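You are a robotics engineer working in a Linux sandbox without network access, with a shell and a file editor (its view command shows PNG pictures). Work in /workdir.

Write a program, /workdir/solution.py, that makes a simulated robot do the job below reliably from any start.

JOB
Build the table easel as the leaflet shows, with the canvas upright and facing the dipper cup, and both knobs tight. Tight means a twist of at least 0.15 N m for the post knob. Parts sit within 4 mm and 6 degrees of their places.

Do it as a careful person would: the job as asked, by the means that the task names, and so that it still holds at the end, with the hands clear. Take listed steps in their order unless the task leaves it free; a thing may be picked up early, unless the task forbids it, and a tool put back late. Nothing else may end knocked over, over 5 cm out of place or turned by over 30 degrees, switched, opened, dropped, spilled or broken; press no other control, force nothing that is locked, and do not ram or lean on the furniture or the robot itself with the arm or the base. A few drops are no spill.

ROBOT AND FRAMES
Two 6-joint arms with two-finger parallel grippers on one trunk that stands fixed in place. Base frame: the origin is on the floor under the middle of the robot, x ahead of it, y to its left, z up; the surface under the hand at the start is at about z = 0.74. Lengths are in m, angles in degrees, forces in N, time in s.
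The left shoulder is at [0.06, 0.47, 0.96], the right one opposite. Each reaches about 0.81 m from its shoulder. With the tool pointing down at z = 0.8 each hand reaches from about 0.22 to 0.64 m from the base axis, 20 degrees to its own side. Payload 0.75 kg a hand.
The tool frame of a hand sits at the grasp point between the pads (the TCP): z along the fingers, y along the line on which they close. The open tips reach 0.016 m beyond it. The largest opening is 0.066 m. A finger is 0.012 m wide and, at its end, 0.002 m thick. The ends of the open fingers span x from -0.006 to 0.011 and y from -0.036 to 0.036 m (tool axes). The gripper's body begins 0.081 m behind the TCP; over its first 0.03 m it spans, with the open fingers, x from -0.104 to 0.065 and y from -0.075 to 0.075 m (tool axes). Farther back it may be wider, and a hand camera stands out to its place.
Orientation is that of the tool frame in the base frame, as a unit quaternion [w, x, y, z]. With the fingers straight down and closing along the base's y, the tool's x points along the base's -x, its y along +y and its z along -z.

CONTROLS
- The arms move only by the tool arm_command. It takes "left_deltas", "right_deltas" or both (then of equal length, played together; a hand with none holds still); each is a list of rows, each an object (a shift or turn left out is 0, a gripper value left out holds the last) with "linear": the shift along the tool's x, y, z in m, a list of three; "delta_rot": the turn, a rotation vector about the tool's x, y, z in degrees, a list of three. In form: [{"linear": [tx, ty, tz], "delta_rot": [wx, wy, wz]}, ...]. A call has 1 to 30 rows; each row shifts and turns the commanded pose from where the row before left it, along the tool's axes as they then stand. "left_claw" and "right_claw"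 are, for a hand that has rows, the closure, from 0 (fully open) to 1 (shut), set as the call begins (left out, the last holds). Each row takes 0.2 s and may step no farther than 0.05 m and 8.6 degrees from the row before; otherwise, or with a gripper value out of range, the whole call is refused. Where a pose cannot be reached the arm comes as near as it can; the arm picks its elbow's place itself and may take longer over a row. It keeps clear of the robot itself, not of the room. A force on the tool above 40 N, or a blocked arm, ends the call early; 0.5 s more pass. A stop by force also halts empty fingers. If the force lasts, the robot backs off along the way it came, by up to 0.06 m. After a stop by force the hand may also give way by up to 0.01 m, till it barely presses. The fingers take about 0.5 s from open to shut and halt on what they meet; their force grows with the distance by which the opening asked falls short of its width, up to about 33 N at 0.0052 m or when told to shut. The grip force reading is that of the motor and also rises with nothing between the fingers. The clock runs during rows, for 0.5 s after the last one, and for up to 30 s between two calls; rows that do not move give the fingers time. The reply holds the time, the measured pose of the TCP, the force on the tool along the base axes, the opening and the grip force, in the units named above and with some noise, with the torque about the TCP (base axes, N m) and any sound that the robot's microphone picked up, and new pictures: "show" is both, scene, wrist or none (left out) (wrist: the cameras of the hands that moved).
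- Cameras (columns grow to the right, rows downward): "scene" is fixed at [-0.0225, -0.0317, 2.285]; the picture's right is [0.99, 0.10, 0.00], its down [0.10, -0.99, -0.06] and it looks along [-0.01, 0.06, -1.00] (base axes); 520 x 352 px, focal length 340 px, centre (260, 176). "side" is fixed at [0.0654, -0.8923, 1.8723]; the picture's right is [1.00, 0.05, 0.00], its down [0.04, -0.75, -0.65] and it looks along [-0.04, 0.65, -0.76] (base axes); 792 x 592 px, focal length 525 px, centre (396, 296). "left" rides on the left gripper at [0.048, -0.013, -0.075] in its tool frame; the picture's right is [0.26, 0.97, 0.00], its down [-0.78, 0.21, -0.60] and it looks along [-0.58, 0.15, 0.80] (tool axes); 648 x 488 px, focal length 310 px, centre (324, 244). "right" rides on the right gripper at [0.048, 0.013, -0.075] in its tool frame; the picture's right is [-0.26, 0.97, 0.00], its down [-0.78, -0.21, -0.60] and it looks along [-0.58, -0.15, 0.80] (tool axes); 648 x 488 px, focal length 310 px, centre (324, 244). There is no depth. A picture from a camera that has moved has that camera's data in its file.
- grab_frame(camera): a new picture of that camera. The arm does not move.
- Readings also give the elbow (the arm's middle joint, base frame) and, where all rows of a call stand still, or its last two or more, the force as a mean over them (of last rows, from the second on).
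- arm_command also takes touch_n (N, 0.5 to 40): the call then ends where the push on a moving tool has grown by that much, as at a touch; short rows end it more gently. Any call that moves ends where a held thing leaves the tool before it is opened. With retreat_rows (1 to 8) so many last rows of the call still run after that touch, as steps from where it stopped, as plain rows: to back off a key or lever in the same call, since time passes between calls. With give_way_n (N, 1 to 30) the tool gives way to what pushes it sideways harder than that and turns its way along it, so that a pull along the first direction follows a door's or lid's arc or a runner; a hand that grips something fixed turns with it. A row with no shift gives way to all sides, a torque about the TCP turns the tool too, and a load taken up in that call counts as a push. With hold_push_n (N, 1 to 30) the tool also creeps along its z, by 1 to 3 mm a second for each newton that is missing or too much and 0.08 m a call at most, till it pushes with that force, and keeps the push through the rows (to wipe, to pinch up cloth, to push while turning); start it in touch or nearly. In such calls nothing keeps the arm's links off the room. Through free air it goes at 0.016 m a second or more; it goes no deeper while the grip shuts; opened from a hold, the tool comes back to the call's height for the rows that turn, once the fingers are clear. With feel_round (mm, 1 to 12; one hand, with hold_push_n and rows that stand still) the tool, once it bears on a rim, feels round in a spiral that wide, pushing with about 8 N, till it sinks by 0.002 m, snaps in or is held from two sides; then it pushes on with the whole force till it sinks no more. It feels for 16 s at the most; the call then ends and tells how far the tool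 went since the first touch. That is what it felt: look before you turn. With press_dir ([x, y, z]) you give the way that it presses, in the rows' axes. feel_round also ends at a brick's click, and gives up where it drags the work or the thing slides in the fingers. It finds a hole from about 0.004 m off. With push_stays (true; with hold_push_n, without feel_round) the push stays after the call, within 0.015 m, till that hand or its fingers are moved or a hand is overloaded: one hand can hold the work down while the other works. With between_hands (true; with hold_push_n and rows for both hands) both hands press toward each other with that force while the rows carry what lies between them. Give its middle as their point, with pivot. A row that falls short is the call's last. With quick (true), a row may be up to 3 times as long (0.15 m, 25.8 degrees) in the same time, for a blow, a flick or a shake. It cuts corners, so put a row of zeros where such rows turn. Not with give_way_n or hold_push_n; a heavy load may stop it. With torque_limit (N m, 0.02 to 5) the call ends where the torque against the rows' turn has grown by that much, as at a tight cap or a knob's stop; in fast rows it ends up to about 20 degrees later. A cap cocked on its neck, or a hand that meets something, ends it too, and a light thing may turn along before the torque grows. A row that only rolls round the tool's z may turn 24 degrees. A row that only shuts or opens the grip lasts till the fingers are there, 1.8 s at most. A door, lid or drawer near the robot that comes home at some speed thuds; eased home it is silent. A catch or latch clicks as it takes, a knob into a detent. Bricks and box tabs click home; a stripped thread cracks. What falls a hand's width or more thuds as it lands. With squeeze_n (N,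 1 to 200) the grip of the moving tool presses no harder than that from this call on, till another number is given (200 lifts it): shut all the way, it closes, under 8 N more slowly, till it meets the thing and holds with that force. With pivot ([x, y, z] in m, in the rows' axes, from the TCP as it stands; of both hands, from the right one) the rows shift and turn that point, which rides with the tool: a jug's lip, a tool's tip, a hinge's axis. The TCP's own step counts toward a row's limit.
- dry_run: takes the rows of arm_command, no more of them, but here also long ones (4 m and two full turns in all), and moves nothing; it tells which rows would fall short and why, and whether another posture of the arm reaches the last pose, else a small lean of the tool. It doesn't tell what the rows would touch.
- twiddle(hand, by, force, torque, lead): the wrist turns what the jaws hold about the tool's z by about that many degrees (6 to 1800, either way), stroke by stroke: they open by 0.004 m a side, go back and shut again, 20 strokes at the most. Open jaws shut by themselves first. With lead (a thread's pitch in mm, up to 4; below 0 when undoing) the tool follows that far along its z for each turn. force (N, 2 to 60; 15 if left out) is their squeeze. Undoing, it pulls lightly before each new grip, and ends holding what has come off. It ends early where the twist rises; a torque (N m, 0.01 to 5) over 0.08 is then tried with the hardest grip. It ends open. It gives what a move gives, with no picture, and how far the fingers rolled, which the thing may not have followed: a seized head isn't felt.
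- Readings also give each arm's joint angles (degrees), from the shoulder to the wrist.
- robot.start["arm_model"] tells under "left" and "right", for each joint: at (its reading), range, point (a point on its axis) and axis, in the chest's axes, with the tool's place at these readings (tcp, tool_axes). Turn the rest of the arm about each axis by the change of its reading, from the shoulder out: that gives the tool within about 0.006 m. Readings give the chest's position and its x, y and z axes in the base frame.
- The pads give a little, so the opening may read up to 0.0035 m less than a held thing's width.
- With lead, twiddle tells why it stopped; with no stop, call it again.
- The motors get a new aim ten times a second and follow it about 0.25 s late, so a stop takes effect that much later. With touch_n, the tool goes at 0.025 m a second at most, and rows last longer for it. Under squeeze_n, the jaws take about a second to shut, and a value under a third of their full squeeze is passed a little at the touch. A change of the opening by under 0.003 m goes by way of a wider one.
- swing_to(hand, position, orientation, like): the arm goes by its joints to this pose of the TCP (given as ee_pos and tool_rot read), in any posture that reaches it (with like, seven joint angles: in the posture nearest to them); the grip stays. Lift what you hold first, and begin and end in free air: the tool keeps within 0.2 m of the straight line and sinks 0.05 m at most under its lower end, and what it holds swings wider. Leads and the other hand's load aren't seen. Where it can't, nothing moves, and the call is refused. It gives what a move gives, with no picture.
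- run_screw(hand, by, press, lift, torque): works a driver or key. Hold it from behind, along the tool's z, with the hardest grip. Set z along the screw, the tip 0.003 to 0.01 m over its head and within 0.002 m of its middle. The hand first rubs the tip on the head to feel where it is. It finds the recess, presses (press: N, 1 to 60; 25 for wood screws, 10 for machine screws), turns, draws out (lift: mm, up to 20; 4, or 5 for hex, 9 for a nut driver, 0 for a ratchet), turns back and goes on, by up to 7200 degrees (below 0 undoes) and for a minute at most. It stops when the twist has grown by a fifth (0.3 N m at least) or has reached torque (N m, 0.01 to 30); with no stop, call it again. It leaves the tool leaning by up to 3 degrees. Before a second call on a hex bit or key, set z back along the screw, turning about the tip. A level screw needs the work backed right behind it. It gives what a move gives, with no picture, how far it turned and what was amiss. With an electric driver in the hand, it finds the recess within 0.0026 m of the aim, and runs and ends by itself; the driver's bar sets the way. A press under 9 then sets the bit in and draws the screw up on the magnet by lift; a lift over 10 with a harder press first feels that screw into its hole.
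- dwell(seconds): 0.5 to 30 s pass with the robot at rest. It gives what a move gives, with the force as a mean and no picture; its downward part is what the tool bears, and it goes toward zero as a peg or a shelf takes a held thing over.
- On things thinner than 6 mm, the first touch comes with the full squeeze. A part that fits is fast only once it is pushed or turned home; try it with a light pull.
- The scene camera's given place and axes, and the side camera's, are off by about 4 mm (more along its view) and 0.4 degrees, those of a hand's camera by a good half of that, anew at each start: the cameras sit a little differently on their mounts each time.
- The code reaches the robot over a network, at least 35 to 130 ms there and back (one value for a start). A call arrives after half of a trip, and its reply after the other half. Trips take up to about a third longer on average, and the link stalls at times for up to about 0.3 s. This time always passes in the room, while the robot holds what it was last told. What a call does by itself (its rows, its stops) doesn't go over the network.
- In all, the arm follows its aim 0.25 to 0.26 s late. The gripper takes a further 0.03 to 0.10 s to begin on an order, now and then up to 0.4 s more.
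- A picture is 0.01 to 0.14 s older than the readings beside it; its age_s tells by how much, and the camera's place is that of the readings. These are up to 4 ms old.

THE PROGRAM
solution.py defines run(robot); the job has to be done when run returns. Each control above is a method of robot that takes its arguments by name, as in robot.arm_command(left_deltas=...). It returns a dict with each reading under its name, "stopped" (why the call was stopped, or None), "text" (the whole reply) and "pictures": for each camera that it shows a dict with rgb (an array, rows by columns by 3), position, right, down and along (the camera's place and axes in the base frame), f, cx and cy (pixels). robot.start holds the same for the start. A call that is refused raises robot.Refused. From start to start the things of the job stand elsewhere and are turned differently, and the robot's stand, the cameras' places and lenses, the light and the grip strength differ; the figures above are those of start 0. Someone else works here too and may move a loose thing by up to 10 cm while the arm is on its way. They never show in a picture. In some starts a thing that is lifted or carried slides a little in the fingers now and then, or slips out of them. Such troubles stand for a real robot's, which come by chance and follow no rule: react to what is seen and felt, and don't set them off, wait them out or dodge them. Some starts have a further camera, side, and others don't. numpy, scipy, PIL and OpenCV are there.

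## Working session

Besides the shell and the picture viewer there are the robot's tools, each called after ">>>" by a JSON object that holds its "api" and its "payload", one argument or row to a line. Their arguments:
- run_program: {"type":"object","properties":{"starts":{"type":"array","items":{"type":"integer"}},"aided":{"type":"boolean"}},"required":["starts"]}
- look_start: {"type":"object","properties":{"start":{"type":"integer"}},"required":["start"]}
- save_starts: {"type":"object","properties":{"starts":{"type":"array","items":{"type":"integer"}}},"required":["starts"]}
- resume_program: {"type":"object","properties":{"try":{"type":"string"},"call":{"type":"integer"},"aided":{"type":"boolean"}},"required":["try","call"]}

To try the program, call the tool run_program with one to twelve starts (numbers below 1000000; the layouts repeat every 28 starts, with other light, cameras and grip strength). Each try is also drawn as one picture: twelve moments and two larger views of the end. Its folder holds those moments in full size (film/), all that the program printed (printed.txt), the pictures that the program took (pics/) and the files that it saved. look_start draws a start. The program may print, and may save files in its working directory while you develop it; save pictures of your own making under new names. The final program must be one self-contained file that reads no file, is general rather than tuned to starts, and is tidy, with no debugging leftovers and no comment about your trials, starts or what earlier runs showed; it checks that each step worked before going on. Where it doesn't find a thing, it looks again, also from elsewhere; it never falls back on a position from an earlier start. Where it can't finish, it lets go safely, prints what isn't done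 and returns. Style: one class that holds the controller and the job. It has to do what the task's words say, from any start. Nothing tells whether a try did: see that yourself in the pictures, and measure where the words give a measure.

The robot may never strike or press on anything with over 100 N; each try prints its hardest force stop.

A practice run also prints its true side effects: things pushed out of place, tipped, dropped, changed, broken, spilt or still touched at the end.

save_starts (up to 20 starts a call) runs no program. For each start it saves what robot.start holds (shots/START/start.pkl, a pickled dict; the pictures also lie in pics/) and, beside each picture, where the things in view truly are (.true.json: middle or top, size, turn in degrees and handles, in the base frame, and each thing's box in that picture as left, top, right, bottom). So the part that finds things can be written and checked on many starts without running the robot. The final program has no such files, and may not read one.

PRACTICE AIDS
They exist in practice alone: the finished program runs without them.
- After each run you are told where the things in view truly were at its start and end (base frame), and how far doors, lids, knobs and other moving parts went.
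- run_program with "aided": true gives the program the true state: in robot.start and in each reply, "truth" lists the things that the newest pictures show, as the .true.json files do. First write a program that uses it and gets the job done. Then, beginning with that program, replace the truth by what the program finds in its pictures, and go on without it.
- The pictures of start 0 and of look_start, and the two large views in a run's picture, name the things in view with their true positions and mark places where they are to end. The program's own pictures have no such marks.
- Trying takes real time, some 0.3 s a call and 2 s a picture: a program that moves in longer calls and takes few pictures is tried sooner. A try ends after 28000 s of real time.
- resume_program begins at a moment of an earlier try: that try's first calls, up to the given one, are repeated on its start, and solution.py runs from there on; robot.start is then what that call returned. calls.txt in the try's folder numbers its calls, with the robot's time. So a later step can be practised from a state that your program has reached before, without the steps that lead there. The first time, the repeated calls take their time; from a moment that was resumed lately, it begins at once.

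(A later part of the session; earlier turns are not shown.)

```bash
cd /workdir; cat src/a_geometry.py src/b_arm.py src/c_models.py
```

```text
"""Builds the table easel with two arms, guided by the two hand cameras.

Lengths are in millimetres and angles in degrees; a pose is a 4 x 4 matrix.
"""
import functools
import itertools
from types import SimpleNamespace as Record

import cv2
import numpy as np
from scipy.linalg import block_diag
from scipy.optimize import least_squares
from scipy.spatial.transform import Rotation

TABLE = 740.0
X, Y, Z = 0, 1, 2


# ---------------------------------------------------------------- poses

def turn(axis, degrees):
    """Rotations about a coordinate axis, one for each angle given."""
    angle = np.radians(np.asarray(degrees, float))
    i, j = (axis + 1) % 3, (axis + 2) % 3
    pose = np.zeros(angle.shape + (4, 4))
    pose[..., axis, axis] = pose[..., 3, 3] = 1
    pose[..., i, i] = pose[..., j, j] = np.cos(angle)
    pose[..., j, i] = np.sin(angle)
    pose[..., i, j] = -np.sin(angle)
    return pose


def shift(x, y, z):
    offset = np.stack(np.broadcast_arrays(x, y, z), -1)
    pose = np.tile(np.eye(4), offset.shape[:-1] + (1, 1))
    pose[..., :3, 3] = offset
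    return pose


def twist(motion):
    """The pose for a shift followed by a rotation vector."""
    motion = np.array(motion, float)
    pose = shift(motion[..., 0], motion[..., 1], motion[..., 2])
    rotations = Rotation.from_rotvec(motion[..., 3:].reshape(-1, 3), degrees=True)
    pose[..., :3, :3] = rotations.as_matrix().reshape(pose.shape[:-2] + (3, 3))
    return pose


def untwist(pose):
    rotations = Rotation.from_matrix(pose[..., :3, :3].reshape(-1, 3, 3))
    vectors = rotations.as_rotvec(degrees=True).reshape(pose.shape[:-2] + (3,))
    return np.concatenate([pose[..., :3, 3], vectors], -1)


def inv(pose):
    return np.linalg.inv(pose)


def apply(pose, points):
    return points @ np.swapaxes(pose[..., :3, :3], -1, -2) + pose[..., None, :3, 3]


def norm(vectors):
    return np.linalg.norm(vectors, axis=-1)


def unit(vectors):
    return vectors / (norm(vectors)[..., None] + 1e-9)


def wrap(degrees):
    return (degrees + 180) % 360 - 180


def heading(pose):
    return np.degrees(np.arctan2(pose[..., 1, 0], pose[..., 0, 0]))


def on_table(x, y, yaw):
    return shift(x, y, TABLE) @ turn(Z, yaw)


def grid(*axes):
    """All combinations of the given values, one in each row."""
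    return np.array(list(itertools.product(*map(np.atleast_1d, axes))), float)


def span(limit, step):
    return np.arange(-(limit // step), limit // step + 1) * step


# ---------------------------------------------------------------- the arms

HANDS = ("left", "right")
SIDE = {"left": -1, "right": 1}
SHOULDER = {"left": (60, 470, 960), "right": (60, -470, 960)}
CAMERA = {"left": twist([47.6, -12.6, -74.8, -31.16, -23.97, 72.48]),
          "right": twist([47.6, 12.6, -74.8, -25.67, -33.37, 100.87])}
LOWEST = np.array([-60, -95, 24, -168, -100, -168])
HIGHEST = np.array([150, 66, 160, 168, 121, 168])
PARKED = np.array([10.0, -30, 95, 0, 100, 0])
FULL_OPENING = 66.0
PAD = (3.0, 0.0, 6.0)
STAND_ZONES = np.array([(-400, 180, -800, 800, 0, 845), (-400, 185, 350, 590, 0, 865),
                        (-400, 185, -590, -350, 0, 865), (-400, 145, 385, 555, 0, 1010),
                        (-400, 145, -555, -385, 0, 1010), (-400, 20, -80, 80, 0, 2000)])

# One finger, y counted outward from its pad: two convex pieces as its camera sees it.
FINGER_OUTLINE = (
    np.array([(-2, 0, 16), (8, 0, 16), (8, 2, 16), (-14, 2, -60), (18, 24, -32), (-10, 60, -60)]),
    np.array([(4, 2, -30), (24, 27, -40), (28, 26, -49), (0, 3, -60), (0, 60, -60)]))
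# Balls (x, y, z, radius) that fill a finger, and the rest of the right hand.
FINGER_BALLS = np.array([
    (0, 2, 14, 2), (6, 2, 14, 2), (0, 3, 7, 4), (7, 3, 7, 4), (-1, 5, -3, 6), (8, 5, -3, 6),
    (-1, 8, -15, 8), (10, 8, -15, 8), (-2, 13, -30, 12), (14, 13, -30, 12),
    (-8, 16, -48, 15), (17, 16, -44, 15)], float)
HAND_BALLS = np.vstack([
    grid((-8, 8), span(60, 15), -81, 17),
    grid((50, 60), 13, (-77, -88), 9), [(32, 13, -85, 7)],
    [(x, y, z, 11) for x, z in ((-99, -113), (-103, -120), (-85, -120), (-74, -129), (-55, -126))
     for y in (-11, 0, 11)],
    [(-14, 0, -112, 30), (-5, 0, -145, 32), (0, 0, -175, 36), (0, 0, -205, 42)]])


def links(hand, joints):
    """Poses of the upper arm, the forearm and the tool."""
    side, q = SIDE[hand], np.moveaxis(np.asarray(joints, float), -1, 0)
    upper = shift(*SHOULDER[hand]) @ turn(Z, side * q[0]) @ turn(Y, q[1])
    fore = upper @ shift(60, 0, 300) @ turn(Y, q[2] - 90)
    wrist = fore @ shift(300, 0, 0) @ turn(X, side * q[3]) @ turn(Y, q[4]) @ turn(X, side * q[5])
    return upper, fore, wrist @ shift(200, 0, 0) @ turn(Y, 90)


def tool_pose(hand, joints):
    return links(hand, joints)[2]


def joint_angles(hand, tool, bend):
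    """Joints for tool poses, with the wrist bent up (-1) or down (+1); NaN out of reach."""
    side, upper, fore = SIDE[hand], np.hypot(60, 300), 300.0
    wrist = tool[..., :3, 3] - 200 * tool[..., :3, 2] - SHOULDER[hand]
    cosine = (norm(wrist) ** 2 - upper ** 2 - fore ** 2) / (2 * upper * fore)
    elbow = np.arccos(np.where(abs(cosine) <= 1, cosine, np.nan))
    crank = np.arctan2(60, 300)
    swivel = np.degrees(np.arctan2(wrist[..., 1], wrist[..., 0]))
    q2 = np.degrees(np.arctan2(norm(wrist[..., :2]), wrist[..., 2]) - crank
                    - np.arctan2(fore * np.sin(elbow), upper + fore * np.cos(elbow)))
    q3 = np.degrees(elbow + crank)
    m = turn(Y, 90 - q2 - q3) @ turn(Z, -swivel) @ tool @ turn(Y, -90)
    q4 = np.degrees(np.arctan2(bend * m[..., 1, 0], -bend * m[..., 2, 0]))
    q5 = np.degrees(np.arccos(np.clip(m[..., 0, 0], -1, 1))) * bend
    q6 = np.degrees(np.arctan2(bend * m[..., 0, 1], bend * m[..., 0, 2]))
    return np.stack([side * swivel, q2, q3, side * q4, q5, side * q6], -1)


def slack(joints):
    """Degrees left to the nearest joint limit or to a straight wrist; below 0 if unusable."""
    room = np.minimum(joints - LOWEST, HIGHEST - joints).min(-1)
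    return np.nan_to_num(np.minimum(room, abs(joints[..., 4]) - 14), nan=-1.0)


def lag(hand, joints, way):
    """How far the soft joints come to rest from their aim after turning the given way."""
    upper, fore, tool = links(hand, joints)
    shoulder, elbow, wrist = upper[:3, 3], fore[:3, 3], tool[:3, 3] - 200 * tool[:3, 2]
    roll = SIDE[hand] * np.array([fore[:3, 0], tool[:3, 2]])
    pitch = (fore @ turn(X, SIDE[hand] * joints[3]))[:3, 1]
    axes = np.array([(0, 0, 1), upper[:3, 1], upper[:3, 1], roll[0], pitch, roll[1]])
    pivots = np.array([shoulder, shoulder, elbow, wrist, wrist, wrist])
    weights = ((2, 7.8, 0.3 * shoulder + 0.7 * elbow), (3, 7.4, 0.45 * elbow + 0.55 * wrist),
               (6, 6.4, wrist + tool[:3, :3] @ (-12, 0, 75)))
    load = np.zeros(6)
    for bearers, newtons, centre in weights:
        load[:bearers] += (np.cross(centre - pivots, (0, 0, -newtons / 1000)) * axes).sum(1)[:bearers]
    sag = (0, .15, .15, 0, -.1, 0) + load * (0, .148, .087, 1.1, .9, 2)
    friction = (.14, .2, .05, .24, .24, .2) + abs(load) * (0, .094, .148, .2, 0, 0)
    return sag - way * friction


def hand_balls(hand, opening):
    finger = FINGER_BALLS + (0, opening / 2, 0, 0)
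    return np.vstack([finger, finger * (1, -1, 1, 1), HAND_BALLS * (1, SIDE[hand], 1, 1)])


def moved_balls(pose, balls):
    centres = apply(pose, balls[:, :3])
    return np.concatenate([centres, np.broadcast_to(balls[:, 3:], centres.shape[:-1] + (1,))], -1)




def stand_gap(hand, joints, opening):
    """How far the hand stays out of the zones that the robot keeps clear round its own stand."""
    side = opening / 2
    corners = np.vstack([
        grid((-6, 11), (-side - 3, side + 3), 16, 0), grid((-20, 26), (-side - 25, side + 25), -45, 0),
        grid((-20, 20), span(75, 75), -81, 0), hand_balls(hand, opening)[-21:]])
    points = apply(tool_pose(hand, joints), corners[:, :3])[..., None, :]
    beyond = np.maximum(STAND_ZONES[:, 0::2] - points, points - STAND_ZONES[:, 1::2])
    return (beyond.max(-1).min(-1) - corners[:, 3]).min(-1)
# ---------------------------------------------------------------- shapes of the things
# A box is (x0, x1, y0, y1, z0, z1). An edge is (start, end, facing, bulge): it shows only from the
# side that it faces, and with a bulge it is the outline of a cylinder round the line given.

def edge(start, end, facing=(0, 0, 0), bulge=0):
    return [(start, end, facing, bulge)]


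def rim(box, z):
    corners = [(box[0], box[2], z), (box[1], box[2], z), (box[1], box[3], z), (box[0], box[3], z)]
    return sum((edge(corners[i - 1], corners[i]) for i in range(4)), [])


def uprights(box):
    return sum((edge((x, y, box[4]), (x, y, box[5])) for x in box[:2] for y in box[2:4]), [])


def wireframe(box):
    return rim(box, box[4]) + rim(box, box[5]) + uprights(box)


def ring(x, y, z, radius, facing=0):
    """A level circle; facing 1 or -1 keeps only its near or its far half."""
    angles = np.linspace(0, 2 * np.pi, 21)
    rays = np.c_[np.cos(angles), np.sin(angles), 0 * angles]
    points = (x, y, z) + radius * 1.004 * rays
    return sum((edge(points[i], points[i + 1], facing * (rays[i] + rays[i + 1]))
                for i in range(20)), [])


def flanks(radius, z0, z1):
    return sum((edge((0, 0, z0), (0, 0, z1), bulge=side * radius) for side in (-1, 1)), [])


def block(half_x, half_y, z0, z1, x=0, y=0):
    return (x - half_x, x + half_x, y - half_y, y + half_y, z0, z1)


def carve(box, pockets):
    """The boxes that are left of a box with the pockets cut out."""
    pieces = [list(box)]
    for pocket in pockets:
        rest = []
        for piece in pieces:
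            if any(pocket[i] >= piece[i + 1] or pocket[i + 1] <= piece[i] for i in (0, 2, 4)):
                rest.append(piece)
                continue
            for i in range(6):
                if (pocket[i] - piece[i]) * (-1) ** i > 0:
                    rest.append(piece[:i ^ 1] + [pocket[i]] + piece[(i ^ 1) + 1:])
                    piece[i] = pocket[i]
        pieces = rest
    return pieces


def shape(edges, bounds, solids=None, spacing=3.0, **traits):
    """A model: points along its edges, boxes that bound it and boxes that block the view."""
    rows = []
    for start, end, facing, bulge in edges:
        line = np.subtract(end, start)
        count = max(1, int(norm(line) / spacing))
        weight = min(1.0, (6 / count) ** 0.8)
        rows += [[*(start + line * (i + 1) / (count + 1)), *unit(line), *facing, bulge, weight]
                 for i in range(count)]
    rows, bounds = np.array(rows), np.array(bounds, float)
    balls = []
    for low, high in zip(bounds[:, 0::2], bounds[:, 1::2]):
        radius = min(high - low) / 2
        cells = [np.linspace(a + radius, b - radius, int(np.ceil((b - a) / radius / 1.6 - 0.3)))
                 for a, b in zip(low, high)]
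        balls.append(grid(*cells, radius))
    low, high = bounds[:, 0::2].min(0), bounds[:, 1::2].max(0)
    return Record(points=rows[:, :3], along=rows[:, 3:6], facing=rows[:, 6:9], bulge=rows[:, 9],
                  weight=rows[:, 10], bounds=bounds, balls=np.vstack(balls),
                  solids=bounds if solids is None else np.array(solids, float),
                  middle=(low + high) / 2, size=high - low, **traits)


def carved(body, pockets, **traits):
    edges = wireframe(body)
    for pocket in pockets:
        edges += wireframe(pocket)
    open_ended = [pocket[:4] + (pocket[4] or -1, pocket[5] + 1) for pocket in pockets]
    return shape(edges, [body], carve(body, open_ended), **traits)


POSTS_AT = (-80, 80)
POST_LINE = 22.0
PLATE, BLOCK_TOP = 20.3, 37.7
WOOD_LENGTH, POST_LENGTH = 186.0, 210.0
RECESS_AT = -44.0


def foot_shape():
    boxes = [block(109.9, 74.9, 5, PLATE)]
    boxes += [block(17.7, 29.6, PLATE, BLOCK_TOP, x, POST_LINE) for x in POSTS_AT]
    edges = sum(map(wireframe, boxes), []) + ring(0, RECESS_AT, PLATE, 20.3)
    for x in POSTS_AT:
        edges += rim(block(7.3, 7.3, 0, 0, x, POST_LINE), BLOCK_TOP)
    return shape(edges, boxes, spacing=4.0, period=360)


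def post_shape():
    wood, stud = block(7, 7, 0, WOOD_LENGTH), block(3, 3, WOOD_LENGTH, POST_LENGTH)
    shaft, ends = block(7, 7, 2, WOOD_LENGTH - 3.3), block(5.6, 5.6, 0, WOOD_LENGTH)
    edges = wireframe(shaft) + rim(ends, 0) + rim(ends, WOOD_LENGTH)
    return shape(edges + flanks(2.85, WOOD_LENGTH, POST_LENGTH - 3), [wood, stud], [shaft, ends],
                 spacing=2.0, period=90)


def rail_shape():
    body = block(100, 12, 0, 12)
    return shape(wireframe(body) + ring(-80, 0, 12, 3.6) + ring(80, 0, 12, 3.6), [body], period=180)


def round_shape(bore, *drums):
    """Cylinders (radius, z0, z1), the widest first and with a bore in its top."""
    radius, _, height = drums[0]
    edges = ring(0, 0, height, radius) + ring(0, 0, height, bore)
    cores = []
    for r, z0, z1 in drums:
        edges += ring(0, 0, z0, r, 1) + flanks(r, z0, z1)
        cores += [block(r * a, r * b, z0, z1) for a, b in ((.95, .26), (.7, .7), (.26, .95))]
    bounds = [block(radius * a, radius * b, 0, height) for a, b in ((1, .4), (.75, .75), (.4, 1))]
    return shape(edges, bounds, cores, period=15)


def leaflet_shape():
    """A sheet that leans back on its stand, filled out with steps."""
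    corners = [(-210, -96, 1), (210, -96, 1), (210, 57, 265), (-210, 57, 265)]
    edges = sum((edge(corners[i - 1], corners[i]) for i in range(4)), [])
    steps = np.array([(-210, 210, -97 + 19 * i, 97, 0, 33.3 * (i + 1)) for i in range(8)])
    return shape(edges, steps, steps + (2, -2, 22, -36, 0, -2), spacing=8.0, period=360)


def holes(y, height):
    return [block(7.5, 7.5, 0, height, x, y) for x in POSTS_AT]


SHAPES = {
    "foot": foot_shape(),
    "post": post_shape(),
    "collar": carved(block(13, 13, 0, 26), [block(7.7, 7.7, 0, 26)], spacing=2.0, period=90),
    "ledge": carved(block(100, 24, 0, 16), holes(10, 16) + [
        block(61, 9, 11.5, 16, y=10), block(90, 6, 12, 16, y=-12)], period=360),
    "canvas": carved(block(60, 8, 0, 90), [], period=360),
    "clamp": carved(block(100, 14, 0, 16), holes(0, 16), period=180),
    "rail": rail_shape(),
    "knob": round_shape(3.45, (12.75, 4.7, 16), (8, 0, 4.7)),
    "cup": round_shape(17.5, (19, 0, 28)),
    "leaflet": leaflet_shape(),
    "holder": carved(block(60, 40, 0, 26), [block(8, 8, 6, 26, x) for x in (-35, 35)], period=180),
    "rest": carved(block(50, 30, 0, 16), [], period=180),
}


def obstacle(*boxes):
    boxes = np.array(boxes, float)
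    low, high = boxes[:, 0::2].min(0), boxes[:, 1::2].max(0)
    model = Record(bounds=boxes, solids=boxes[:0], middle=(low + high) / 2, size=high - low)
    return Record(kind="obstacle", shape=model, pose=np.eye(4), seat=None)


TABLE_TOP = obstacle((-400, 1500, -1500, 1500, 0, TABLE))
PLATFORM = obstacle((-400, 168, -800, 800, 0, 830))
UNSEEN = obstacle((170, 1000, -900, 900, 0, 960), (570, 1000, -900, 900, 0, 1010))


def gaps(balls, things):
    """For each set of balls, the least distance to the things, up to 40."""
    least = np.full(balls.shape[:-2], 40.0)
    for thing in things:
        local = apply(inv(thing.pose), balls[..., :3])
        outside = norm(np.maximum(abs(local - thing.shape.middle) - thing.shape.size / 2, 0))
        near = outside - balls[..., 3] < 40
        if near.any():
            distance = np.full(near.shape, 40.0)
            boxes, points = thing.shape.bounds, local[near][:, None]
            beyond = np.maximum(boxes[:, 0::2] - points, points - boxes[:, 1::2])
            distance[near] = norm(np.maximum(beyond, 0)).min(1) - balls[near][:, 3]
            least = np.minimum(least, distance.min(-1))
    return least



def gap_to(thing, others, poses=None):
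    """The least distance from a thing, at its own pose or at each of these, to the others."""
    return gaps(moved_balls(thing.pose if poses is None else poses, thing.shape.balls), others)
```

```bash
cd /workdir; cat src/d_vision.py src/d_xsearch.py
```

```text
# ---------------------------------------------------------------- seeing

# How firmly a camera or a thing is held: the inverse of its play along and about its own axes.
STEADY, ADRIFT, UNKNOWN, ON_TABLE, ON_SITE, MOUNTED, BETWEEN_PADS = (
    np.diag(1 / np.array(play)) for play in (
        (.25, .25, .25, .07, .07, .07), (2, 2, 2, .4, .4, .4), (30, 30, 30, 8, 8, 8),
        (8, 8, .7, .2, .2, 8), (3, 3, 1.5, .4, .4, 1.5), (.4, .4, .5, .4, .4, 1.5),
        (2, .7, 2, .6, 2, .6)))


def project(view, points):
    """Pixels of points given in the camera's frame."""
    return points[..., :2] / np.maximum(points[..., 2:], 5) * view.focal + view.centre


def finger_free(view, mount, opening):
    """The pixels that the hand's own fingers leave free."""
    covered = np.zeros(view.image.shape[:2], np.uint8)
    for piece, side in itertools.product(FINGER_OUTLINE, (-1, 1)):
        pixels = project(view, apply(inv(mount), (piece + (0, opening / 2, 0)) * (1, side, 1)))
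        cv2.fillConvexPoly(covered, cv2.convexHull(pixels.round().astype(np.int32)), 1)
    return cv2.dilate(covered, np.ones((13, 13), np.uint8)) == 0


def blocked(points, eye, things, balls):
    """Which points are hidden from the eye by the things or by the balls."""
    hidden = np.zeros(len(points), bool)
    for thing in things:
        frame, boxes = inv(thing.pose), thing.shape.solids
        local = apply(frame, points)[:, None]
        ray = apply(frame, eye[None]) - local + 1e-9
        a, b = (boxes[:, 0::2] + 0.03 - local) / ray, (boxes[:, 1::2] - 0.03 - local) / ray
        enter, leave = np.minimum(a, b).max(2), np.maximum(a, b).min(2)
        hidden |= ((leave > np.maximum(enter, 0)) & (enter < 1)).any(1)
    if len(balls):
        rays, centres = points - eye, balls[:, :3] - eye
        depth = np.clip(unit(rays) @ centres.T, 0, norm(rays)[:, None])
        miss = norm(centres) ** 2 - 2 * depth * (unit(rays) @ centres.T) + depth ** 2
        hidden |= (miss < (balls[:, 3] + 2) ** 2).any(1)
    return hidden


def outline(view, thing, scene):
    """The thing's edge points that the view should show, with their pixels and normals there."""
    model, relative = thing.shape, inv(view.pose) @ thing.pose
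    sight = inv(relative)[:3, 3] - model.points
    points = model.points + model.bulge[:, None] * unit(np.cross(model.along, sight))
    seen = apply(relative, points)
    pixels = project(view, seen)
    height, width = view.free.shape
    shown = ((seen[:, 2] > 20) & (pixels > 4).all(1) & (pixels < (width - 5, height - 5)).all(1)
             & ((model.facing * sight).sum(1) >= 0))
    shown[shown] = view.free[tuple(pixels[shown].round().astype(int).T[::-1])]
    screens = [thing] + [other for other in scene if other is not thing]
    shown[shown] = ~blocked(apply(thing.pose, points[shown]), view.pose[:3, 3], screens, view.balls)
    ahead = project(view, apply(relative, points + model.along)) - pixels
    shown &= norm(ahead) > 0.1
    return Record(points=points[shown], along=model.along[shown], pixels=pixels[shown],
                  weight=(model.weight * np.minimum(norm(ahead), 1))[shown],
                  normals=unit(ahead[shown, ::-1] * (-1, 1)))


def seek_edges(view, pixels, normals, reach):
    """Offsets along the normals to the best edge within reach, and the edges' contrast."""
    steps = np.arange(-reach - 1, reach + 1.01, 0.5)
    colours = 0
    for aside in (-1.5, 0, 1.5):
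        spots = (pixels + aside * normals[:, ::-1] * (1, -1))[:, None]
        spots = (spots + steps[:, None] * normals[:, None]).astype(np.float32)
        colours = colours + cv2.remap(view.image, spots, None, cv2.INTER_LINEAR,
                                      borderMode=cv2.BORDER_REPLICATE)
    slope = norm(colours[:, 2:] - colours[:, :-2]) / 1.73 / (colours.mean((1, 2))[:, None] + 75)
    before, here, after, steps = slope[:, :-2], slope[:, 1:-1], slope[:, 2:], steps[2:-2]
    merit = ((here >= before) & (here > after)) * np.minimum(here, 0.15 + 0.1 * here)
    best = np.arange(len(pixels)), (merit * np.exp(-0.8 * (steps / reach) ** 2)).argmax(1)
    curve = np.minimum(before[best] - 2 * here[best] + after[best], -1e-6)
    return steps[best[1]] + 0.25 * np.clip((before[best] - after[best]) / curve, -1, 1), merit[best]


def edge_maps(image):
    """Edge strength from 0 to 1, for each of twelve directions of the edge's normal."""
    light = np.log(image + 25)
    gx, gy = (cv2.Sobel(light, cv2.CV_32F, *order) / 8 for order in ((1, 0), (0, 1)))
    xx, xy, yy = (gx * gx).sum(2), (gx * gy).sum(2), (gy * gy).sum(2)
    strength = np.clip(np.sqrt(xx + yy) / 0.1, 0, 1)
    direction = np.arctan2(2 * xy, xx - yy)
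    return [strength * np.clip(4 * np.cos(direction - k * np.pi / 6) - 2.6, 0, 1)
            for k in range(12)]


def spread(image, pixels):
    return cv2.GaussianBlur(cv2.dilate(image, np.ones((pixels, pixels), np.uint8)), (0, 0), 1.0)


def direction_bin(along):
    return np.round(np.arctan2(along[..., 0], -along[..., 1]) * 12 / np.pi).astype(int) % 12


def hunt(views, things, frame, motions, scene):
    """Of these small motions in the given frame, the one that lays the things best on the
    pictures' edges."""
    moves = frame @ twist(motions) @ inv(frame)
    merit = -0.05 * norm(motions)
    for view, thing in itertools.product(views, things):
        seen = outline(view, thing, scene)
        if view.maps is None:
            view.maps = np.array([spread(m * view.free, 3) for m in edge_maps(view.image)])
        stride = len(seen.points) // 150 + 1
        points, along = seen.points[::stride], seen.along[::stride]
        relative = (inv(view.pose) @ moves @ thing.pose).astype(np.float32)
        pixels = project(view, apply(relative, points))
        ahead = project(view, apply(relative, points + along)) - pixels
        at = np.clip(pixels.round().astype(int), 0, np.array(view.free.shape[::-1]) - 1)
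        merit += view.maps[direction_bin(ahead), at[..., 1], at[..., 0]] @ seen.weight[::stride] * stride
    return moves[merit.argmax()]


def carried_over(pose):
    """The matrix that turns a small motion of a frame into that of another frame at this pose."""
    back = pose[:3, :3].T
    lever = np.radians(back @ np.cross(pose[:3, 3], np.eye(3)))
    return np.block([[back, lever], [0 * back, back]])


def fit(views, loose, scene, reaches=(5, 4, 3, 2, 2), view_holds=None):
    """Lays the things' edges on the pictures. `loose` pairs each thing with how firmly it is held:
    to its seat if the foot comes first, else to its present pose.
    Sets each thing's `support`, the share of its edges that were found, and
    `doubt`, the covariance of its pose."""
    items = [thing for thing, _ in loose] + list(views)
    firm = block_diag(*(hold for _, hold in loose), *(view_holds or [STEADY] * len(views)))
    seated = [i for i, (thing, _) in enumerate(loose)
              if thing.seat is not None and items[0].kind == "foot"]
    expected = np.array([item.pose for item in items])
    for reach in reaches:
        marks = []
        for i, j in itertools.product(range(len(loose)), range(len(loose), len(items))):
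            seen = outline(items[j], items[i], scene)
            if len(seen.points):
                offsets, contrast = seek_edges(items[j], seen.pixels, seen.normals, reach)
                seen.pixels += offsets[:, None] * seen.normals
                seen.clear = np.clip(contrast / 0.07, 0, 1) ** 2
                marks.append((i, j, seen))
        for _ in range(3):
            ties = np.eye(len(firm))
            for i in seated:
                expected[i] = items[0].pose @ items[i].seat
                ties[6 * i:6 * i + 6, :6] = -carried_over(items[i].seat)
            strain = untwist(inv(expected) @ np.array([item.pose for item in items])).ravel()
            ties = firm @ ties
            normal, pull = ties.T @ ties, -ties.T @ firm @ strain
            for i, j, seen in marks:
                view, relative = items[j], inv(items[j].pose) @ items[i].pose
                points = apply(relative, seen.points)
                seen.error = ((seen.pixels - project(view, points)) * seen.normals).sum(1)
                slant = (seen.normals * points[:, :2]).sum(1) / points[:, 2]
                push = np.c_[seen.normals, -slant] * view.focal / points[:, 2:]
                local = push @ relative[:3, :3]
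                rates = np.c_[local, np.radians(np.cross(seen.points, local)),
                              -push, -np.radians(np.cross(points, push))]
                weight = seen.weight * seen.clear / (1 + (seen.error / (0.3 * reach)) ** 2)
                at = np.r_[6 * i:6 * i + 6, 6 * j:6 * j + 6]
                normal[np.ix_(at, at)] += rates.T @ (rates * weight[:, None])
                pull[at] += rates.T @ (weight * seen.error)
            for item, step in zip(items, np.linalg.solve(normal, pull).reshape(-1, 6)):
                item.pose = item.pose @ twist(step)
    doubt = inv(normal)
    for i, (thing, _) in enumerate(loose):
        own = [seen for k, _, seen in marks if k == i]
        thing.shown = sum(seen.weight.sum() for seen in own)
        found = sum(seen.weight @ (seen.clear * (abs(seen.error) < 1.2)) for seen in own)
        thing.support = found / (thing.shown + 2)
        thing.doubt = doubt[6 * i:6 * i + 6, 6 * i:6 * i + 6]
# ---------------------------------------------------------------- searching the table

CELL = 2.0
CELLS = np.stack(np.meshgrid(np.arange(150, 830, CELL), np.arange(-620, 620, CELL), indexing="ij"), -1)
UPRIGHT = 12


def edge_mosaic(views, level):
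    """How well the views agree on an edge at each cell of a level plane: a map for each of twelve
    level directions and one for upright edges."""
    spots = np.dstack([CELLS, np.full(CELLS.shape[:2], TABLE + level)]).astype(np.float32)
    total = np.zeros((13,) + spots.shape[:2], np.float32)
    count = np.full(spots.shape[:2], 0.15, np.float32)
    for view in views:
        pixels = project(view, apply(inv(view.pose).astype(np.float32), spots)).astype(np.float32)
        free = cv2.erode(cv2.remap(view.free.astype(np.uint8), pixels, None, cv2.INTER_NEAREST),
                         np.ones((3, 3), np.uint8))
        rays = spots - view.pose[:3, 3].astype(np.float32)
        weight = free * np.clip((650 - norm(rays)) / 250, 0, 1)
        x, y, width, height = cv2.boundingRect((weight > 0).astype(np.uint8))
        if width and height:
            part = np.s_[..., y:y + height, x:x + width]
            rays = rays[part[1:]]
            maps = np.array([spread(m, 2) for m in
                             edge_maps(cv2.remap(view.image, pixels[part[1:]], None, cv2.INTER_LINEAR))])
            maps -= 0.5 * np.roll(maps, 6, axis=0)
            radial = np.take_along_axis(maps, direction_bin(rays[None, ..., 1::-1]), 0)
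            total[part] += np.concatenate([maps, radial]) * weight[part]
            count[part] += weight[part]
    return total / count


def template(model, lying):
    """Points of a model that show from above when it lies this way, with directions and weights."""
    thing = Record(shape=model, pose=lying)
    points, along = apply(lying, model.points), model.along @ lying[:3, :3].T
    shown = np.mean([~blocked(points, np.array([x, y, 900]), [thing], [])
                     for x, y in grid((-250, 250), (-250, 250))], axis=0)
    level = (abs(along[:, 2]) < 0.1) & (shown > 0.6) & ~model.facing.any(1) & (model.bulge == 0)
    upright = (abs(along[:, 2]) > 0.99) & (points[:, 2] > 40) & (model.bulge == 0)
    weight = np.sqrt(model.weight) * (level + 0.5 * upright)
    picks = np.searchsorted(np.cumsum(weight), np.linspace(0, weight.sum(), 82)[1:-1])
    return points[picks], along[picks]


def likely_poses(mosaic, model, lying, count):
    """The poses at which a model that lies this way fits the table's edge mosaics best."""
    points, along = template(model, lying)
    reach = norm(points[:, :2]).max()
    period = model.period if lying[2, 2] > 0.9 else 360
    yaws = np.arange(0, period, min(15, np.degrees(4 / reach)))
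    border = int(reach / CELL) + 1
    rows, columns = CELLS.shape[:2]
    levels = [6 * round(z / 6) if z < 40 else 24 * round(z / 24) for z in points[:, 2]]
    maps = {z: np.pad(mosaic(z), ((0, 0), (border, border), (border, border))) for z in set(levels)}
    best, best_yaw = np.zeros((2, rows, columns), np.float32)
    for yaw in yaws:
        offsets = np.round(apply(turn(Z, yaw), points) / CELL).astype(int) + border
        ways = np.where(abs(along[:, 2]) > 0.9, UPRIGHT, direction_bin(apply(turn(Z, yaw), along)[:, 1::-1]))
        merit = np.zeros_like(best)
        for z, way, (i, j, _) in zip(levels, ways, offsets):
            merit += maps[z][way, i:i + rows, j:j + columns]
        best_yaw[merit > best] = yaw
        best = np.maximum(best, merit)
    apart = 9 + 2 * int(reach / 25)
    peaks = np.argwhere((best == cv2.dilate(best, np.ones((apart, apart), np.uint8))) & (best > 0))
    peaks = peaks[np.argsort(-best[tuple(peaks.T)])[:count]]
    return [(best[i, j] / len(points), on_table(*CELLS[i, j], best_yaw[i, j]) @ lying) for i, j in peaks]


def resting(pose):
    """How firmly the table holds a thing at this pose."""
    return ON_TABLE @ block_diag(pose[:3, :3], pose[:3, :3])


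def best_views(views, thing, scene, count=6):
    return sorted(views, key=lambda view: -outline(view, thing, scene).weight.sum())[:count]


def colour_of(views, thing, points, scene):
    """The colour at these points of a thing, in proportion to the middling colour of each picture."""
    points, colours = apply(thing.pose, points), []
    for view in views:
        pixels = project(view, apply(inv(view.pose), points)).round().astype(int)
        shown = ((pixels >= 0) & (pixels < view.free.shape[::-1])).all(1)
        shown &= ~blocked(points, view.pose[:3, 3], scene + [thing], view.balls)
        at = tuple(pixels[shown].T[::-1])
        colours.append(view.image[at][view.free[at]] / np.median(view.image[view.free][::17], axis=0))
    return np.vstack(colours)
```

```bash
cd /workdir; cat src/e_control.py
```

```text
# ---------------------------------------------------------------- the easel

SITE = (340, 0, -90)
LIFT = 45.0
LOOSE = ("collar", "ledge", "clamp", "rail", "knob", "cup")
SOCKET_FLOOR, COLLAR_TOP = 10.0, BLOCK_TOP + 26
WOOD_TOP, STUD_TOP = SOCKET_FLOOR + WOOD_LENGTH, SOCKET_FLOOR + POST_LENGTH
GROOVE_FLOOR, RECESS_FLOOR = COLLAR_TOP + 11.5, 12.0


def new_step(kind, x, y, z, mouth, peak):
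    """A part's seat on the foot, the level where it enters its fit and the level to pass over."""
    return Record(kind=kind, seat=shift(x, y, z), entry=mouth - z, rise=peak + 15 - z, part=None)


def leaflet_steps():
    return [
        *(new_step("post", x, POST_LINE, SOCKET_FLOOR, BLOCK_TOP, 48) for x in POSTS_AT[::-1]),
        *(new_step("collar", x, POST_LINE, BLOCK_TOP, WOOD_TOP, STUD_TOP) for x in POSTS_AT),
        new_step("ledge", 0, POST_LINE - 10, COLLAR_TOP, WOOD_TOP, STUD_TOP),
        new_step("canvas", 0, POST_LINE, GROOVE_FLOOR, COLLAR_TOP + 16, STUD_TOP),
        new_step("clamp", 0, POST_LINE, GROOVE_FLOOR + 86, WOOD_TOP, STUD_TOP),
        new_step("rail", 0, POST_LINE, WOOD_TOP, STUD_TOP, STUD_TOP + 5),
        *(new_step("knob", x, POST_LINE, WOOD_TOP + 12, STUD_TOP, STUD_TOP + 5) for x in POSTS_AT),
        new_step("cup", 0, RECESS_AT, RECESS_FLOOR, PLATE, 40)]


def make_grips(points, yaws, tilts, best_tilt, width, leans=()):
    """Tool poses in a thing's frame. A tilt above 0 lowers the side with the hand's camera.
    A bar can also be taken with the hand leaning across it: it turns into line as the jaws shut."""
    index, yaw, tilt = grid(range(len(points)), yaws, tilts).T
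    place = shift(*np.array(points, float)[index.astype(int)].T)
    return Record(tool=place @ turn(Z, yaw) @ turn(Y, 180 - tilt) @ inv(shift(*PAD)),
                  cost=0.4 * abs(tilt - best_tilt) + 2 * index, width=width,
                  opening=width + 14, leans=[np.eye(4)] + [
                      shift(0, 0, np.radians(abs(a)) * width / 2) @ turn(X, a) for a in leans])


TWO_WAYS, FOUR_WAYS, ALL_WAYS = (0, 180), range(0, 360, 90), range(0, 360, 15)
GRIPS = {
    "foot": make_grips([(x, y, 32) for y in (22, 10, 34) for x in POSTS_AT], (90, 270),
                       span(40, 10), 0, 36),
    "post": make_grips([(0, 0, 60), (0, 0, 75)], FOUR_WAYS, range(45, 86, 5), 55, 14),
    "collar": make_grips([(0, 0, 15)], FOUR_WAYS, range(-60, 71, 2), 50, 26),
    "ledge": make_grips([(x, 0, 13.5) for x in (0, 5, -5)], TWO_WAYS, span(50, 2), 18, 48, (8, -8)),
    "canvas": make_grips([(0, 0, 78)], TWO_WAYS, span(50, 5), 15, 16),
    "clamp": make_grips([(0, 0, 13.5)], TWO_WAYS, span(50, 5), 15, 28, (8, -8, 14, -14)),
    "rail": make_grips([(0, 0, 13.5)], TWO_WAYS, span(50, 5), 15, 24, (9, -9, 16, -16)),
    "knob": make_grips([(0, 0, 15)], ALL_WAYS, span(50, 10), 0, 26),
    "cup": make_grips([(0, 0, 22)], ALL_WAYS, span(50, 10), 0, 38),
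}
SCREWING = make_grips([(-PAD[0], 0, 14)], (0,), (0,), 0, 26)
SCREWING.tool, SCREWING.cost = turn(Z, ALL_WAYS) @ SCREWING.tool, np.zeros(len(ALL_WAYS))

# Expected size of each arm's errors: joint zeros, camera mount, place of the shoulder.
TUNE_SPREAD = np.array([1.5, 1.5, 1.5, 3, 3, 2, 1.5, 1.5, 1.5, .2, .2, .2, 4, 4, 4, .7, .7, .7])


def new_thing(kind, pose):
    return Record(kind=kind, shape=SHAPES[kind], pose=pose, seat=None, support=0.0)


def tuned_base(hand, tune):
    return shift(*SHOULDER[hand]) @ twist(tune[12:]) @ inv(shift(*SHOULDER[hand]))


def tuned_tool(hand, tune, joints):
    return tuned_base(hand, tune) @ tool_pose(hand, joints + tune[:6])


def tuned_mount(hand, tune):
    return CAMERA[hand] @ twist(tune[6:12])


def way_out(tool, rise):
    """Where the empty hand comes from and goes back to: along its fingers if it leans far."""
    return np.where(tool[..., 2:3, 2:3] > -0.75, tool @ shift(0, 0, -60), shift(0, 0, rise) @ tool)


def cheapest(moves):
    return min(filter(None, moves), key=lambda move: move.cost, default=None)


def without(things, *unwanted):
    return [thing for thing in things if all(thing is not other for other in unwanted)]


# ---------------------------------------------------------------- controller and job

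class EaselBuilder:
    def __init__(self, robot):
        self.robot = robot
        self.arms = {hand: Record(hand=hand, tune=np.zeros(18), bias=0, load=None) for hand in HANDS}
        self.things = []
        self.foot = self.site = None
        self.steps = leaflet_steps()
        self.sightings = []
        self.random = np.random.default_rng(0)
        self.read(robot.start)
        for arm in self.arms.values():
            arm.aim = arm.target = arm.joints
            arm.way = np.zeros(6)

    # ------------------------------------------------------------ state of the arms

    def read(self, reply):
        for hand, arm in self.arms.items():
            w, x, y, z = reply[hand + "_tool_rot"]
            tool = shift(*np.multiply(reply[hand + "_ee_pos"], 1000))
            tool[:3, :3] = Rotation.from_quat([x, y, z, w]).as_matrix()
            rounded = np.delete(reply[hand + "_joint angles"], 2)
            exact = joint_angles(hand, tool, np.copysign(1, rounded[4]))
            arm.joints = exact if abs(exact - rounded).max() < 1.5 else rounded
            arm.opening = reply[hand + "_gripper_width"] * 1000
            if arm.load:
                arm.load.pose = self.tool(arm) @ arm.hold
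        return reply

    def other(self, arm):
        return self.arms[HANDS[arm.hand == "left"]]

    def tool(self, arm, joints=None):
        return tuned_tool(arm.hand, arm.tune, arm.joints if joints is None else joints)

    def solve(self, arm, tool, bend=None):
        bend = np.sign(arm.joints[4]) if bend is None else bend
        tool = inv(tuned_base(arm.hand, arm.tune)) @ tool
        return joint_angles(arm.hand, tool, bend) - arm.tune[:6]

    def body(self, arm, joints=None, opening=None):
        """Balls that fill the hand and the arm."""
        joints = arm.joints if joints is None else joints
        base = tuned_base(arm.hand, arm.tune)
        upper, fore, tool = (base @ link for link in links(arm.hand, joints + arm.tune[:6]))
        return np.concatenate([
            moved_balls(tool, hand_balls(arm.hand, arm.opening if opening is None else opening)),
            moved_balls(fore, grid(range(0, 300, 40), 0, 0, 40)),
            moved_balls(upper, grid(0, 0, range(100, 301, 50), 45))], -2)

    def clearance(self, arm, joints, opening=None, scene=None, partner=None):
        """The least gap round the arm and its load, for each row of joint angles."""
        opening = arm.opening if opening is None else opening
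        balls = self.body(arm, joints, opening)
        if arm.load:
            load = moved_balls(self.tool(arm, joints) @ arm.hold, arm.load.shape.balls)
            balls = np.concatenate([balls, load], -2)
        things = without(scene or self.things, arm.load) + [TABLE_TOP, PLATFORM]
        partner = self.body(self.other(arm)) if partner is None else partner
        apart = norm(balls[..., ::2, None, :3] - partner[::2, :3]) - balls[..., ::2, 3:]
        return np.min([gaps(balls, things), (apart - partner[::2, 3]).min((-1, -2)) - 20,
                       stand_gap(arm.hand, joints, opening)], axis=0)

    # ------------------------------------------------------------ moving

    def way_is_free(self, arm, stops, margin):
        if slack(np.array(stops[1:])).min() < 0 or (arm.load and np.ptp(np.sign(stops)[:, 4])):
            return False
        for fineness in (0.1, 1):
            for a, b in zip(stops, stops[1:]):
                count = int(abs(b - a) @ (.7, .7, .6, .3, .3, .15) * fineness) + 3
                if self.clearance(arm, np.linspace(a, b, count)).min() < margin:
                    return False
        return True

    def routes(self, arm, goal):
        """Free ways to the goal, each as the joint angles to pass through."""
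        ends = np.array([arm.joints, goal])
        room = self.clearance(arm, ends).min()
        margin = min(15, 0.8 * room - 0.5)
        if self.way_is_free(arm, ends, margin):
            yield [goal]
        for attempt in range(600):
            noise = self.random.normal(0, 1, (2, 6)) * (1, .6, 1, 1, 1, 1) - (0, 1.5, 0, 0, 0, 0)
            stops = np.clip(ends + noise * (2 + attempt / 20), LOWEST, HIGHEST)
            if self.way_is_free(arm, [arm.joints, *stops, goal], margin):
                yield [*stops, goal]

    def swing(self, arm, goal):
        """Takes the arm through free air to the given joint angles."""
        for _ in range(5):
            if abs(arm.joints - goal).max() < 1.5:
                return
            stops = next(self.routes(arm, goal), None)
            if stops is None:
                break
            try:
                for stop in stops:
                    legs = int(abs((stop - arm.joints) / (35, 25, 35, 70, 60, 100)).max()) + 1
                    for joints in np.linspace(arm.joints, stop, legs + 1)[1:]:
                        if abs(joints[4]) > 12:
                            self.swing_leg(arm, joints)
            except self.robot.Refused:
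                continue
        raise RuntimeError(f"the {arm.hand} arm found no free way")

    def swing_leg(self, arm, joints):
        way = np.tanh((joints - arm.joints) / 0.3)
        aim = joints - lag(arm.hand, joints, way)
        tool = tool_pose(arm.hand, aim)
        x, y, z, w = Rotation.from_matrix(tool[:3, :3]).as_quat().tolist()
        reply = self.robot.swing_to(hand=arm.hand, position=(tool[:3, 3] / 1000).tolist(),
                                    orientation=[w, x, y, z], like=np.insert(aim, 2, 0).tolist())
        arm.aim, arm.target, arm.way, arm.bias = aim, joints, way, 0
        self.take_note(arm, reply)

    def steer(self, arm, aims, **options):
        """Sends the arm's aim through the given joint angles, one row for each."""
        tools = tool_pose(arm.hand, np.vstack([arm.aim, aims]))
        rows = [{"linear": (step[:3] / 1000).tolist(), "delta_rot": step[3:].tolist()}
                for step in untwist(inv(tools[:-1]) @ tools[1:])]
        for first in range(0, len(rows), 30):
            part = {arm.hand + "_deltas": rows[first:first + 30]}
            arm.aim = aims[first:first + 30][-1]
            reply = self.take_note(arm, self.robot.arm_command(**part, **options))
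            if reply["stopped"]:
                break
        return reply

    def take_note(self, arm, reply):
        """Takes in the reply to a move. Raises LookupError if the load has left the fingers."""
        self.read(reply)
        if reply["stopped"]:
            arm.aim, arm.target = arm.joints - lag(arm.hand, arm.joints, 0) - arm.bias, arm.joints
        if arm.load and arm.opening < GRIPS[arm.load.kind].width / 2:
            lost, arm.load = arm.load, None
            raise LookupError(f"the {lost.kind} slipped out of the fingers")
        return reply

    def follow(self, arm, path, **options):
        """Takes the joints along a path, aiming off to allow for their sag and friction."""
        aims = []
        for joints in path:
            arm.way, arm.target = np.clip(arm.way + (joints - arm.target) / 0.06, -1, 1), joints
            aims.append(joints - lag(arm.hand, joints, arm.way) - arm.bias)
        return self.steer(arm, np.array(aims), **options)

    def glide(self, arm, goal, pace=10.0, **options):
        """Moves the tool in a straight line, by `pace` millimetres a row."""
        start = self.tool(arm, arm.target)
        motion = untwist(inv(start) @ goal)
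        count = int(max(norm(motion[:3]) / pace, norm(motion[3:]) / (0.4 * pace))) + 1
        path = self.solve(arm, start @ twist(np.linspace(0, 1, count + 1)[1:, None] * motion))
        if np.isnan(path).any():
            raise RuntimeError(f"the {arm.hand} arm cannot reach that far")
        return self.follow(arm, path, **options)

    def settle(self, arm, goal, points=((0, 0, 0),), tolerance=0.6):
        """Brings points of the tool exactly to their places for the goal. Each try backs off a
        little and comes down again, so that friction acts alike, and allows for the last miss."""
        target = self.solve(arm, goal)
        above = self.solve(arm, shift(0, 0, 5) @ goal) - target
        if np.isnan(above).any():
            raise RuntimeError(f"the {arm.hand} arm cannot reach that far")
        back = target + above + np.where(above < 0, -0.15, 0.15)
        for gain in (1, .7, .6, .5, .5, .5, .5):
            self.follow(arm, [back, back, (back + target) / 2, target])
            miss = apply(self.tool(arm), np.array(points)) - apply(goal, np.array(points))
            if norm(miss * (1, 1, 0.5)).max() < tolerance:
                break
            arm.bias = np.clip(arm.bias + gain * (arm.joints - target), -1, 1)

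    def roll(self, arm, degrees, pace=23.0, **options):
        """Turns the hand about its own axis, clockwise as seen along the fingers."""
        change = np.array([0, 0, 0, 0, 0, SIDE[arm.hand] * degrees])
        steps = np.linspace(0, 1, int(abs(degrees) / pace) + 2)[1:, None]
        arm.target = arm.target + change
        return self.steer(arm, arm.aim + steps * change, **options)

    def set_jaws(self, arm, opening, squeeze=200):
        claw = {arm.hand + "_claw": float(np.clip(1 - opening / FULL_OPENING, 0, 1))}
        self.steer(arm, np.array([arm.aim] * 5), squeeze_n=squeeze, **claw)

    # ------------------------------------------------------------ looking

    def look(self, *arms):
        """New views from the cameras of these arms."""
        rows = {arm.hand + "_deltas": [{}] for arm in arms}
        reply = self.read(self.robot.arm_command(**rows, show="wrist"))
        return [self.make_view(arm, reply["pictures"][arm.hand]) for arm in arms]

    def make_view(self, arm, picture):
        mount = tuned_mount(arm.hand, arm.tune)
        view = Record(hand=arm.hand, joints=arm.joints, pose=self.tool(arm) @ mount, maps=None,
                      focal=picture["f"], centre=np.array([picture["cx"], picture["cy"]]) - 0.5,
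                      image=cv2.GaussianBlur(picture["rgb"].astype(np.float32), (0, 0), 0.7),
                      balls=self.body(self.other(arm)))
        view.free = finger_free(view, mount, arm.opening)
        return view

    def viewpoints(self, arm, target, distances, slopes):
        """Joint angles that show the target in the half of the picture that the fingers leave
        free, with the place of the camera for each."""
        bearing, slope, roll, distance = grid(range(0, 360, 15), slopes, range(0, 360, 15),
                                              distances).T
        cameras = (shift(*target) @ turn(Z, bearing) @ turn(Y, 90 + slope) @ turn(Z, roll)
                   @ shift(0, 0, -distance) @ turn(X, -15))
        tools = cameras @ inv(tuned_mount(arm.hand, arm.tune))
        joints = np.vstack([self.solve(arm, tools, bend) for bend in (1, -1)])
        usable = (slack(joints) > 6) & (joints[:, 2] > 35)
        return joints[usable], np.vstack([cameras[:, :3, 3]] * 2)[usable]

    def go_and_see(self, arm, points, distances, slopes, across=(0, 0, 0), partner=None):
        """Brings the camera to a near place with a free line of sight to the points, if possible
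        one that crosses the given direction."""
        middle = points.mean(0)
        joints, eyes = self.viewpoints(arm, middle, distances, slopes)
        cost = (abs(joints - arm.joints) @ (.2, .2, .2, .1, .1, .05) + 0.2 * norm(eyes - middle)
                + 80 * abs(unit((eyes - middle) * (1, 1, 0)) @ across))
        partner = self.body(self.other(arm)) if partner is None else partner
        best = np.inf, None
        for i in np.argsort(cost)[:1500]:
            if cost[i] < best[0]:
                price = cost[i] + 150 * blocked(points, eyes[i], self.things, partner).mean()
                if price < best[0] and self.clearance(arm, joints[i], partner=partner) > 25:
                    best = price, joints[i]
        if best[1] is not None:
            self.swing(arm, best[1])
        return best[1] is not None

    def note_foot(self, views):
        """Keeps where each view shows the foot, as a measure of the arms' errors."""
        group = self.sightings[-1].group + 1 if self.sightings else 0
        pose = on_table(*self.foot.pose[:2, 3], heading(self.foot.pose))
        for view in views:
            self.set_easel(self.foot.pose)
            loose = [(self.foot, UNKNOWN)] + [(part, MOUNTED * 2) for part in self.mounted()]
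            before = self.foot.pose
            fit([view], loose, self.things, (3, 2, 2))
            if self.foot.support > 0.5 and self.foot.shown > 30:
                self.sightings.append(Record(
                    hand=view.hand, joints=view.joints, group=group, foot=pose,
                    seen=inv(view.pose) @ self.foot.pose,
                    trust=np.linalg.cholesky(inv(self.foot.doubt)).T))
            self.set_easel(before)

    def calibrate(self):
        """Finds the errors of both arms from all sightings of the foot."""
        groups, member = np.unique([s.group for s in self.sightings], return_inverse=True)
        feet = np.array([s.foot for s in self.sightings])
        unseen = inv(np.array([s.seen for s in self.sightings]))
        joints, trust, hands = (np.array([getattr(s, key) for s in self.sightings])
                                for key in ("joints", "trust", "hand"))

        def misfit(values):
            x, y, yaw = values[36:].reshape(-1, 3)[member].T
            cameras = np.empty_like(feet)
            for hand, tune in zip(HANDS, values[:36].reshape(2, 18)):
                own = hands == hand
                cameras[own] = tuned_tool(hand, tune, joints[own]) @ tuned_mount(hand, tune)
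            errors = untwist(unseen @ inv(cameras) @ feet @ shift(x, y, 0) @ turn(Z, yaw))
            errors = (trust @ errors[..., None])[..., 0]
            errors /= (1 + norm(errors)[:, None] ** 2 / 16) ** 0.3
            return np.r_[errors.ravel(), values[:36] / np.tile(TUNE_SPREAD, 2), values[36:] / 50]

        start = np.r_[np.ravel([arm.tune for arm in self.arms.values()]), np.zeros(3 * len(groups))]
        result = least_squares(misfit, start, method="lm", ftol=1e-4)
        for arm, tune in zip(self.arms.values(), result.x[:36].reshape(2, 18)):
            arm.tune = tune
        x, y, yaw = result.x[-3:]
        self.set_easel(feet[-1] @ shift(x, y, 0) @ turn(Z, yaw))
        return norm(result.fun[:6 * len(feet)].reshape(-1, 6))
```

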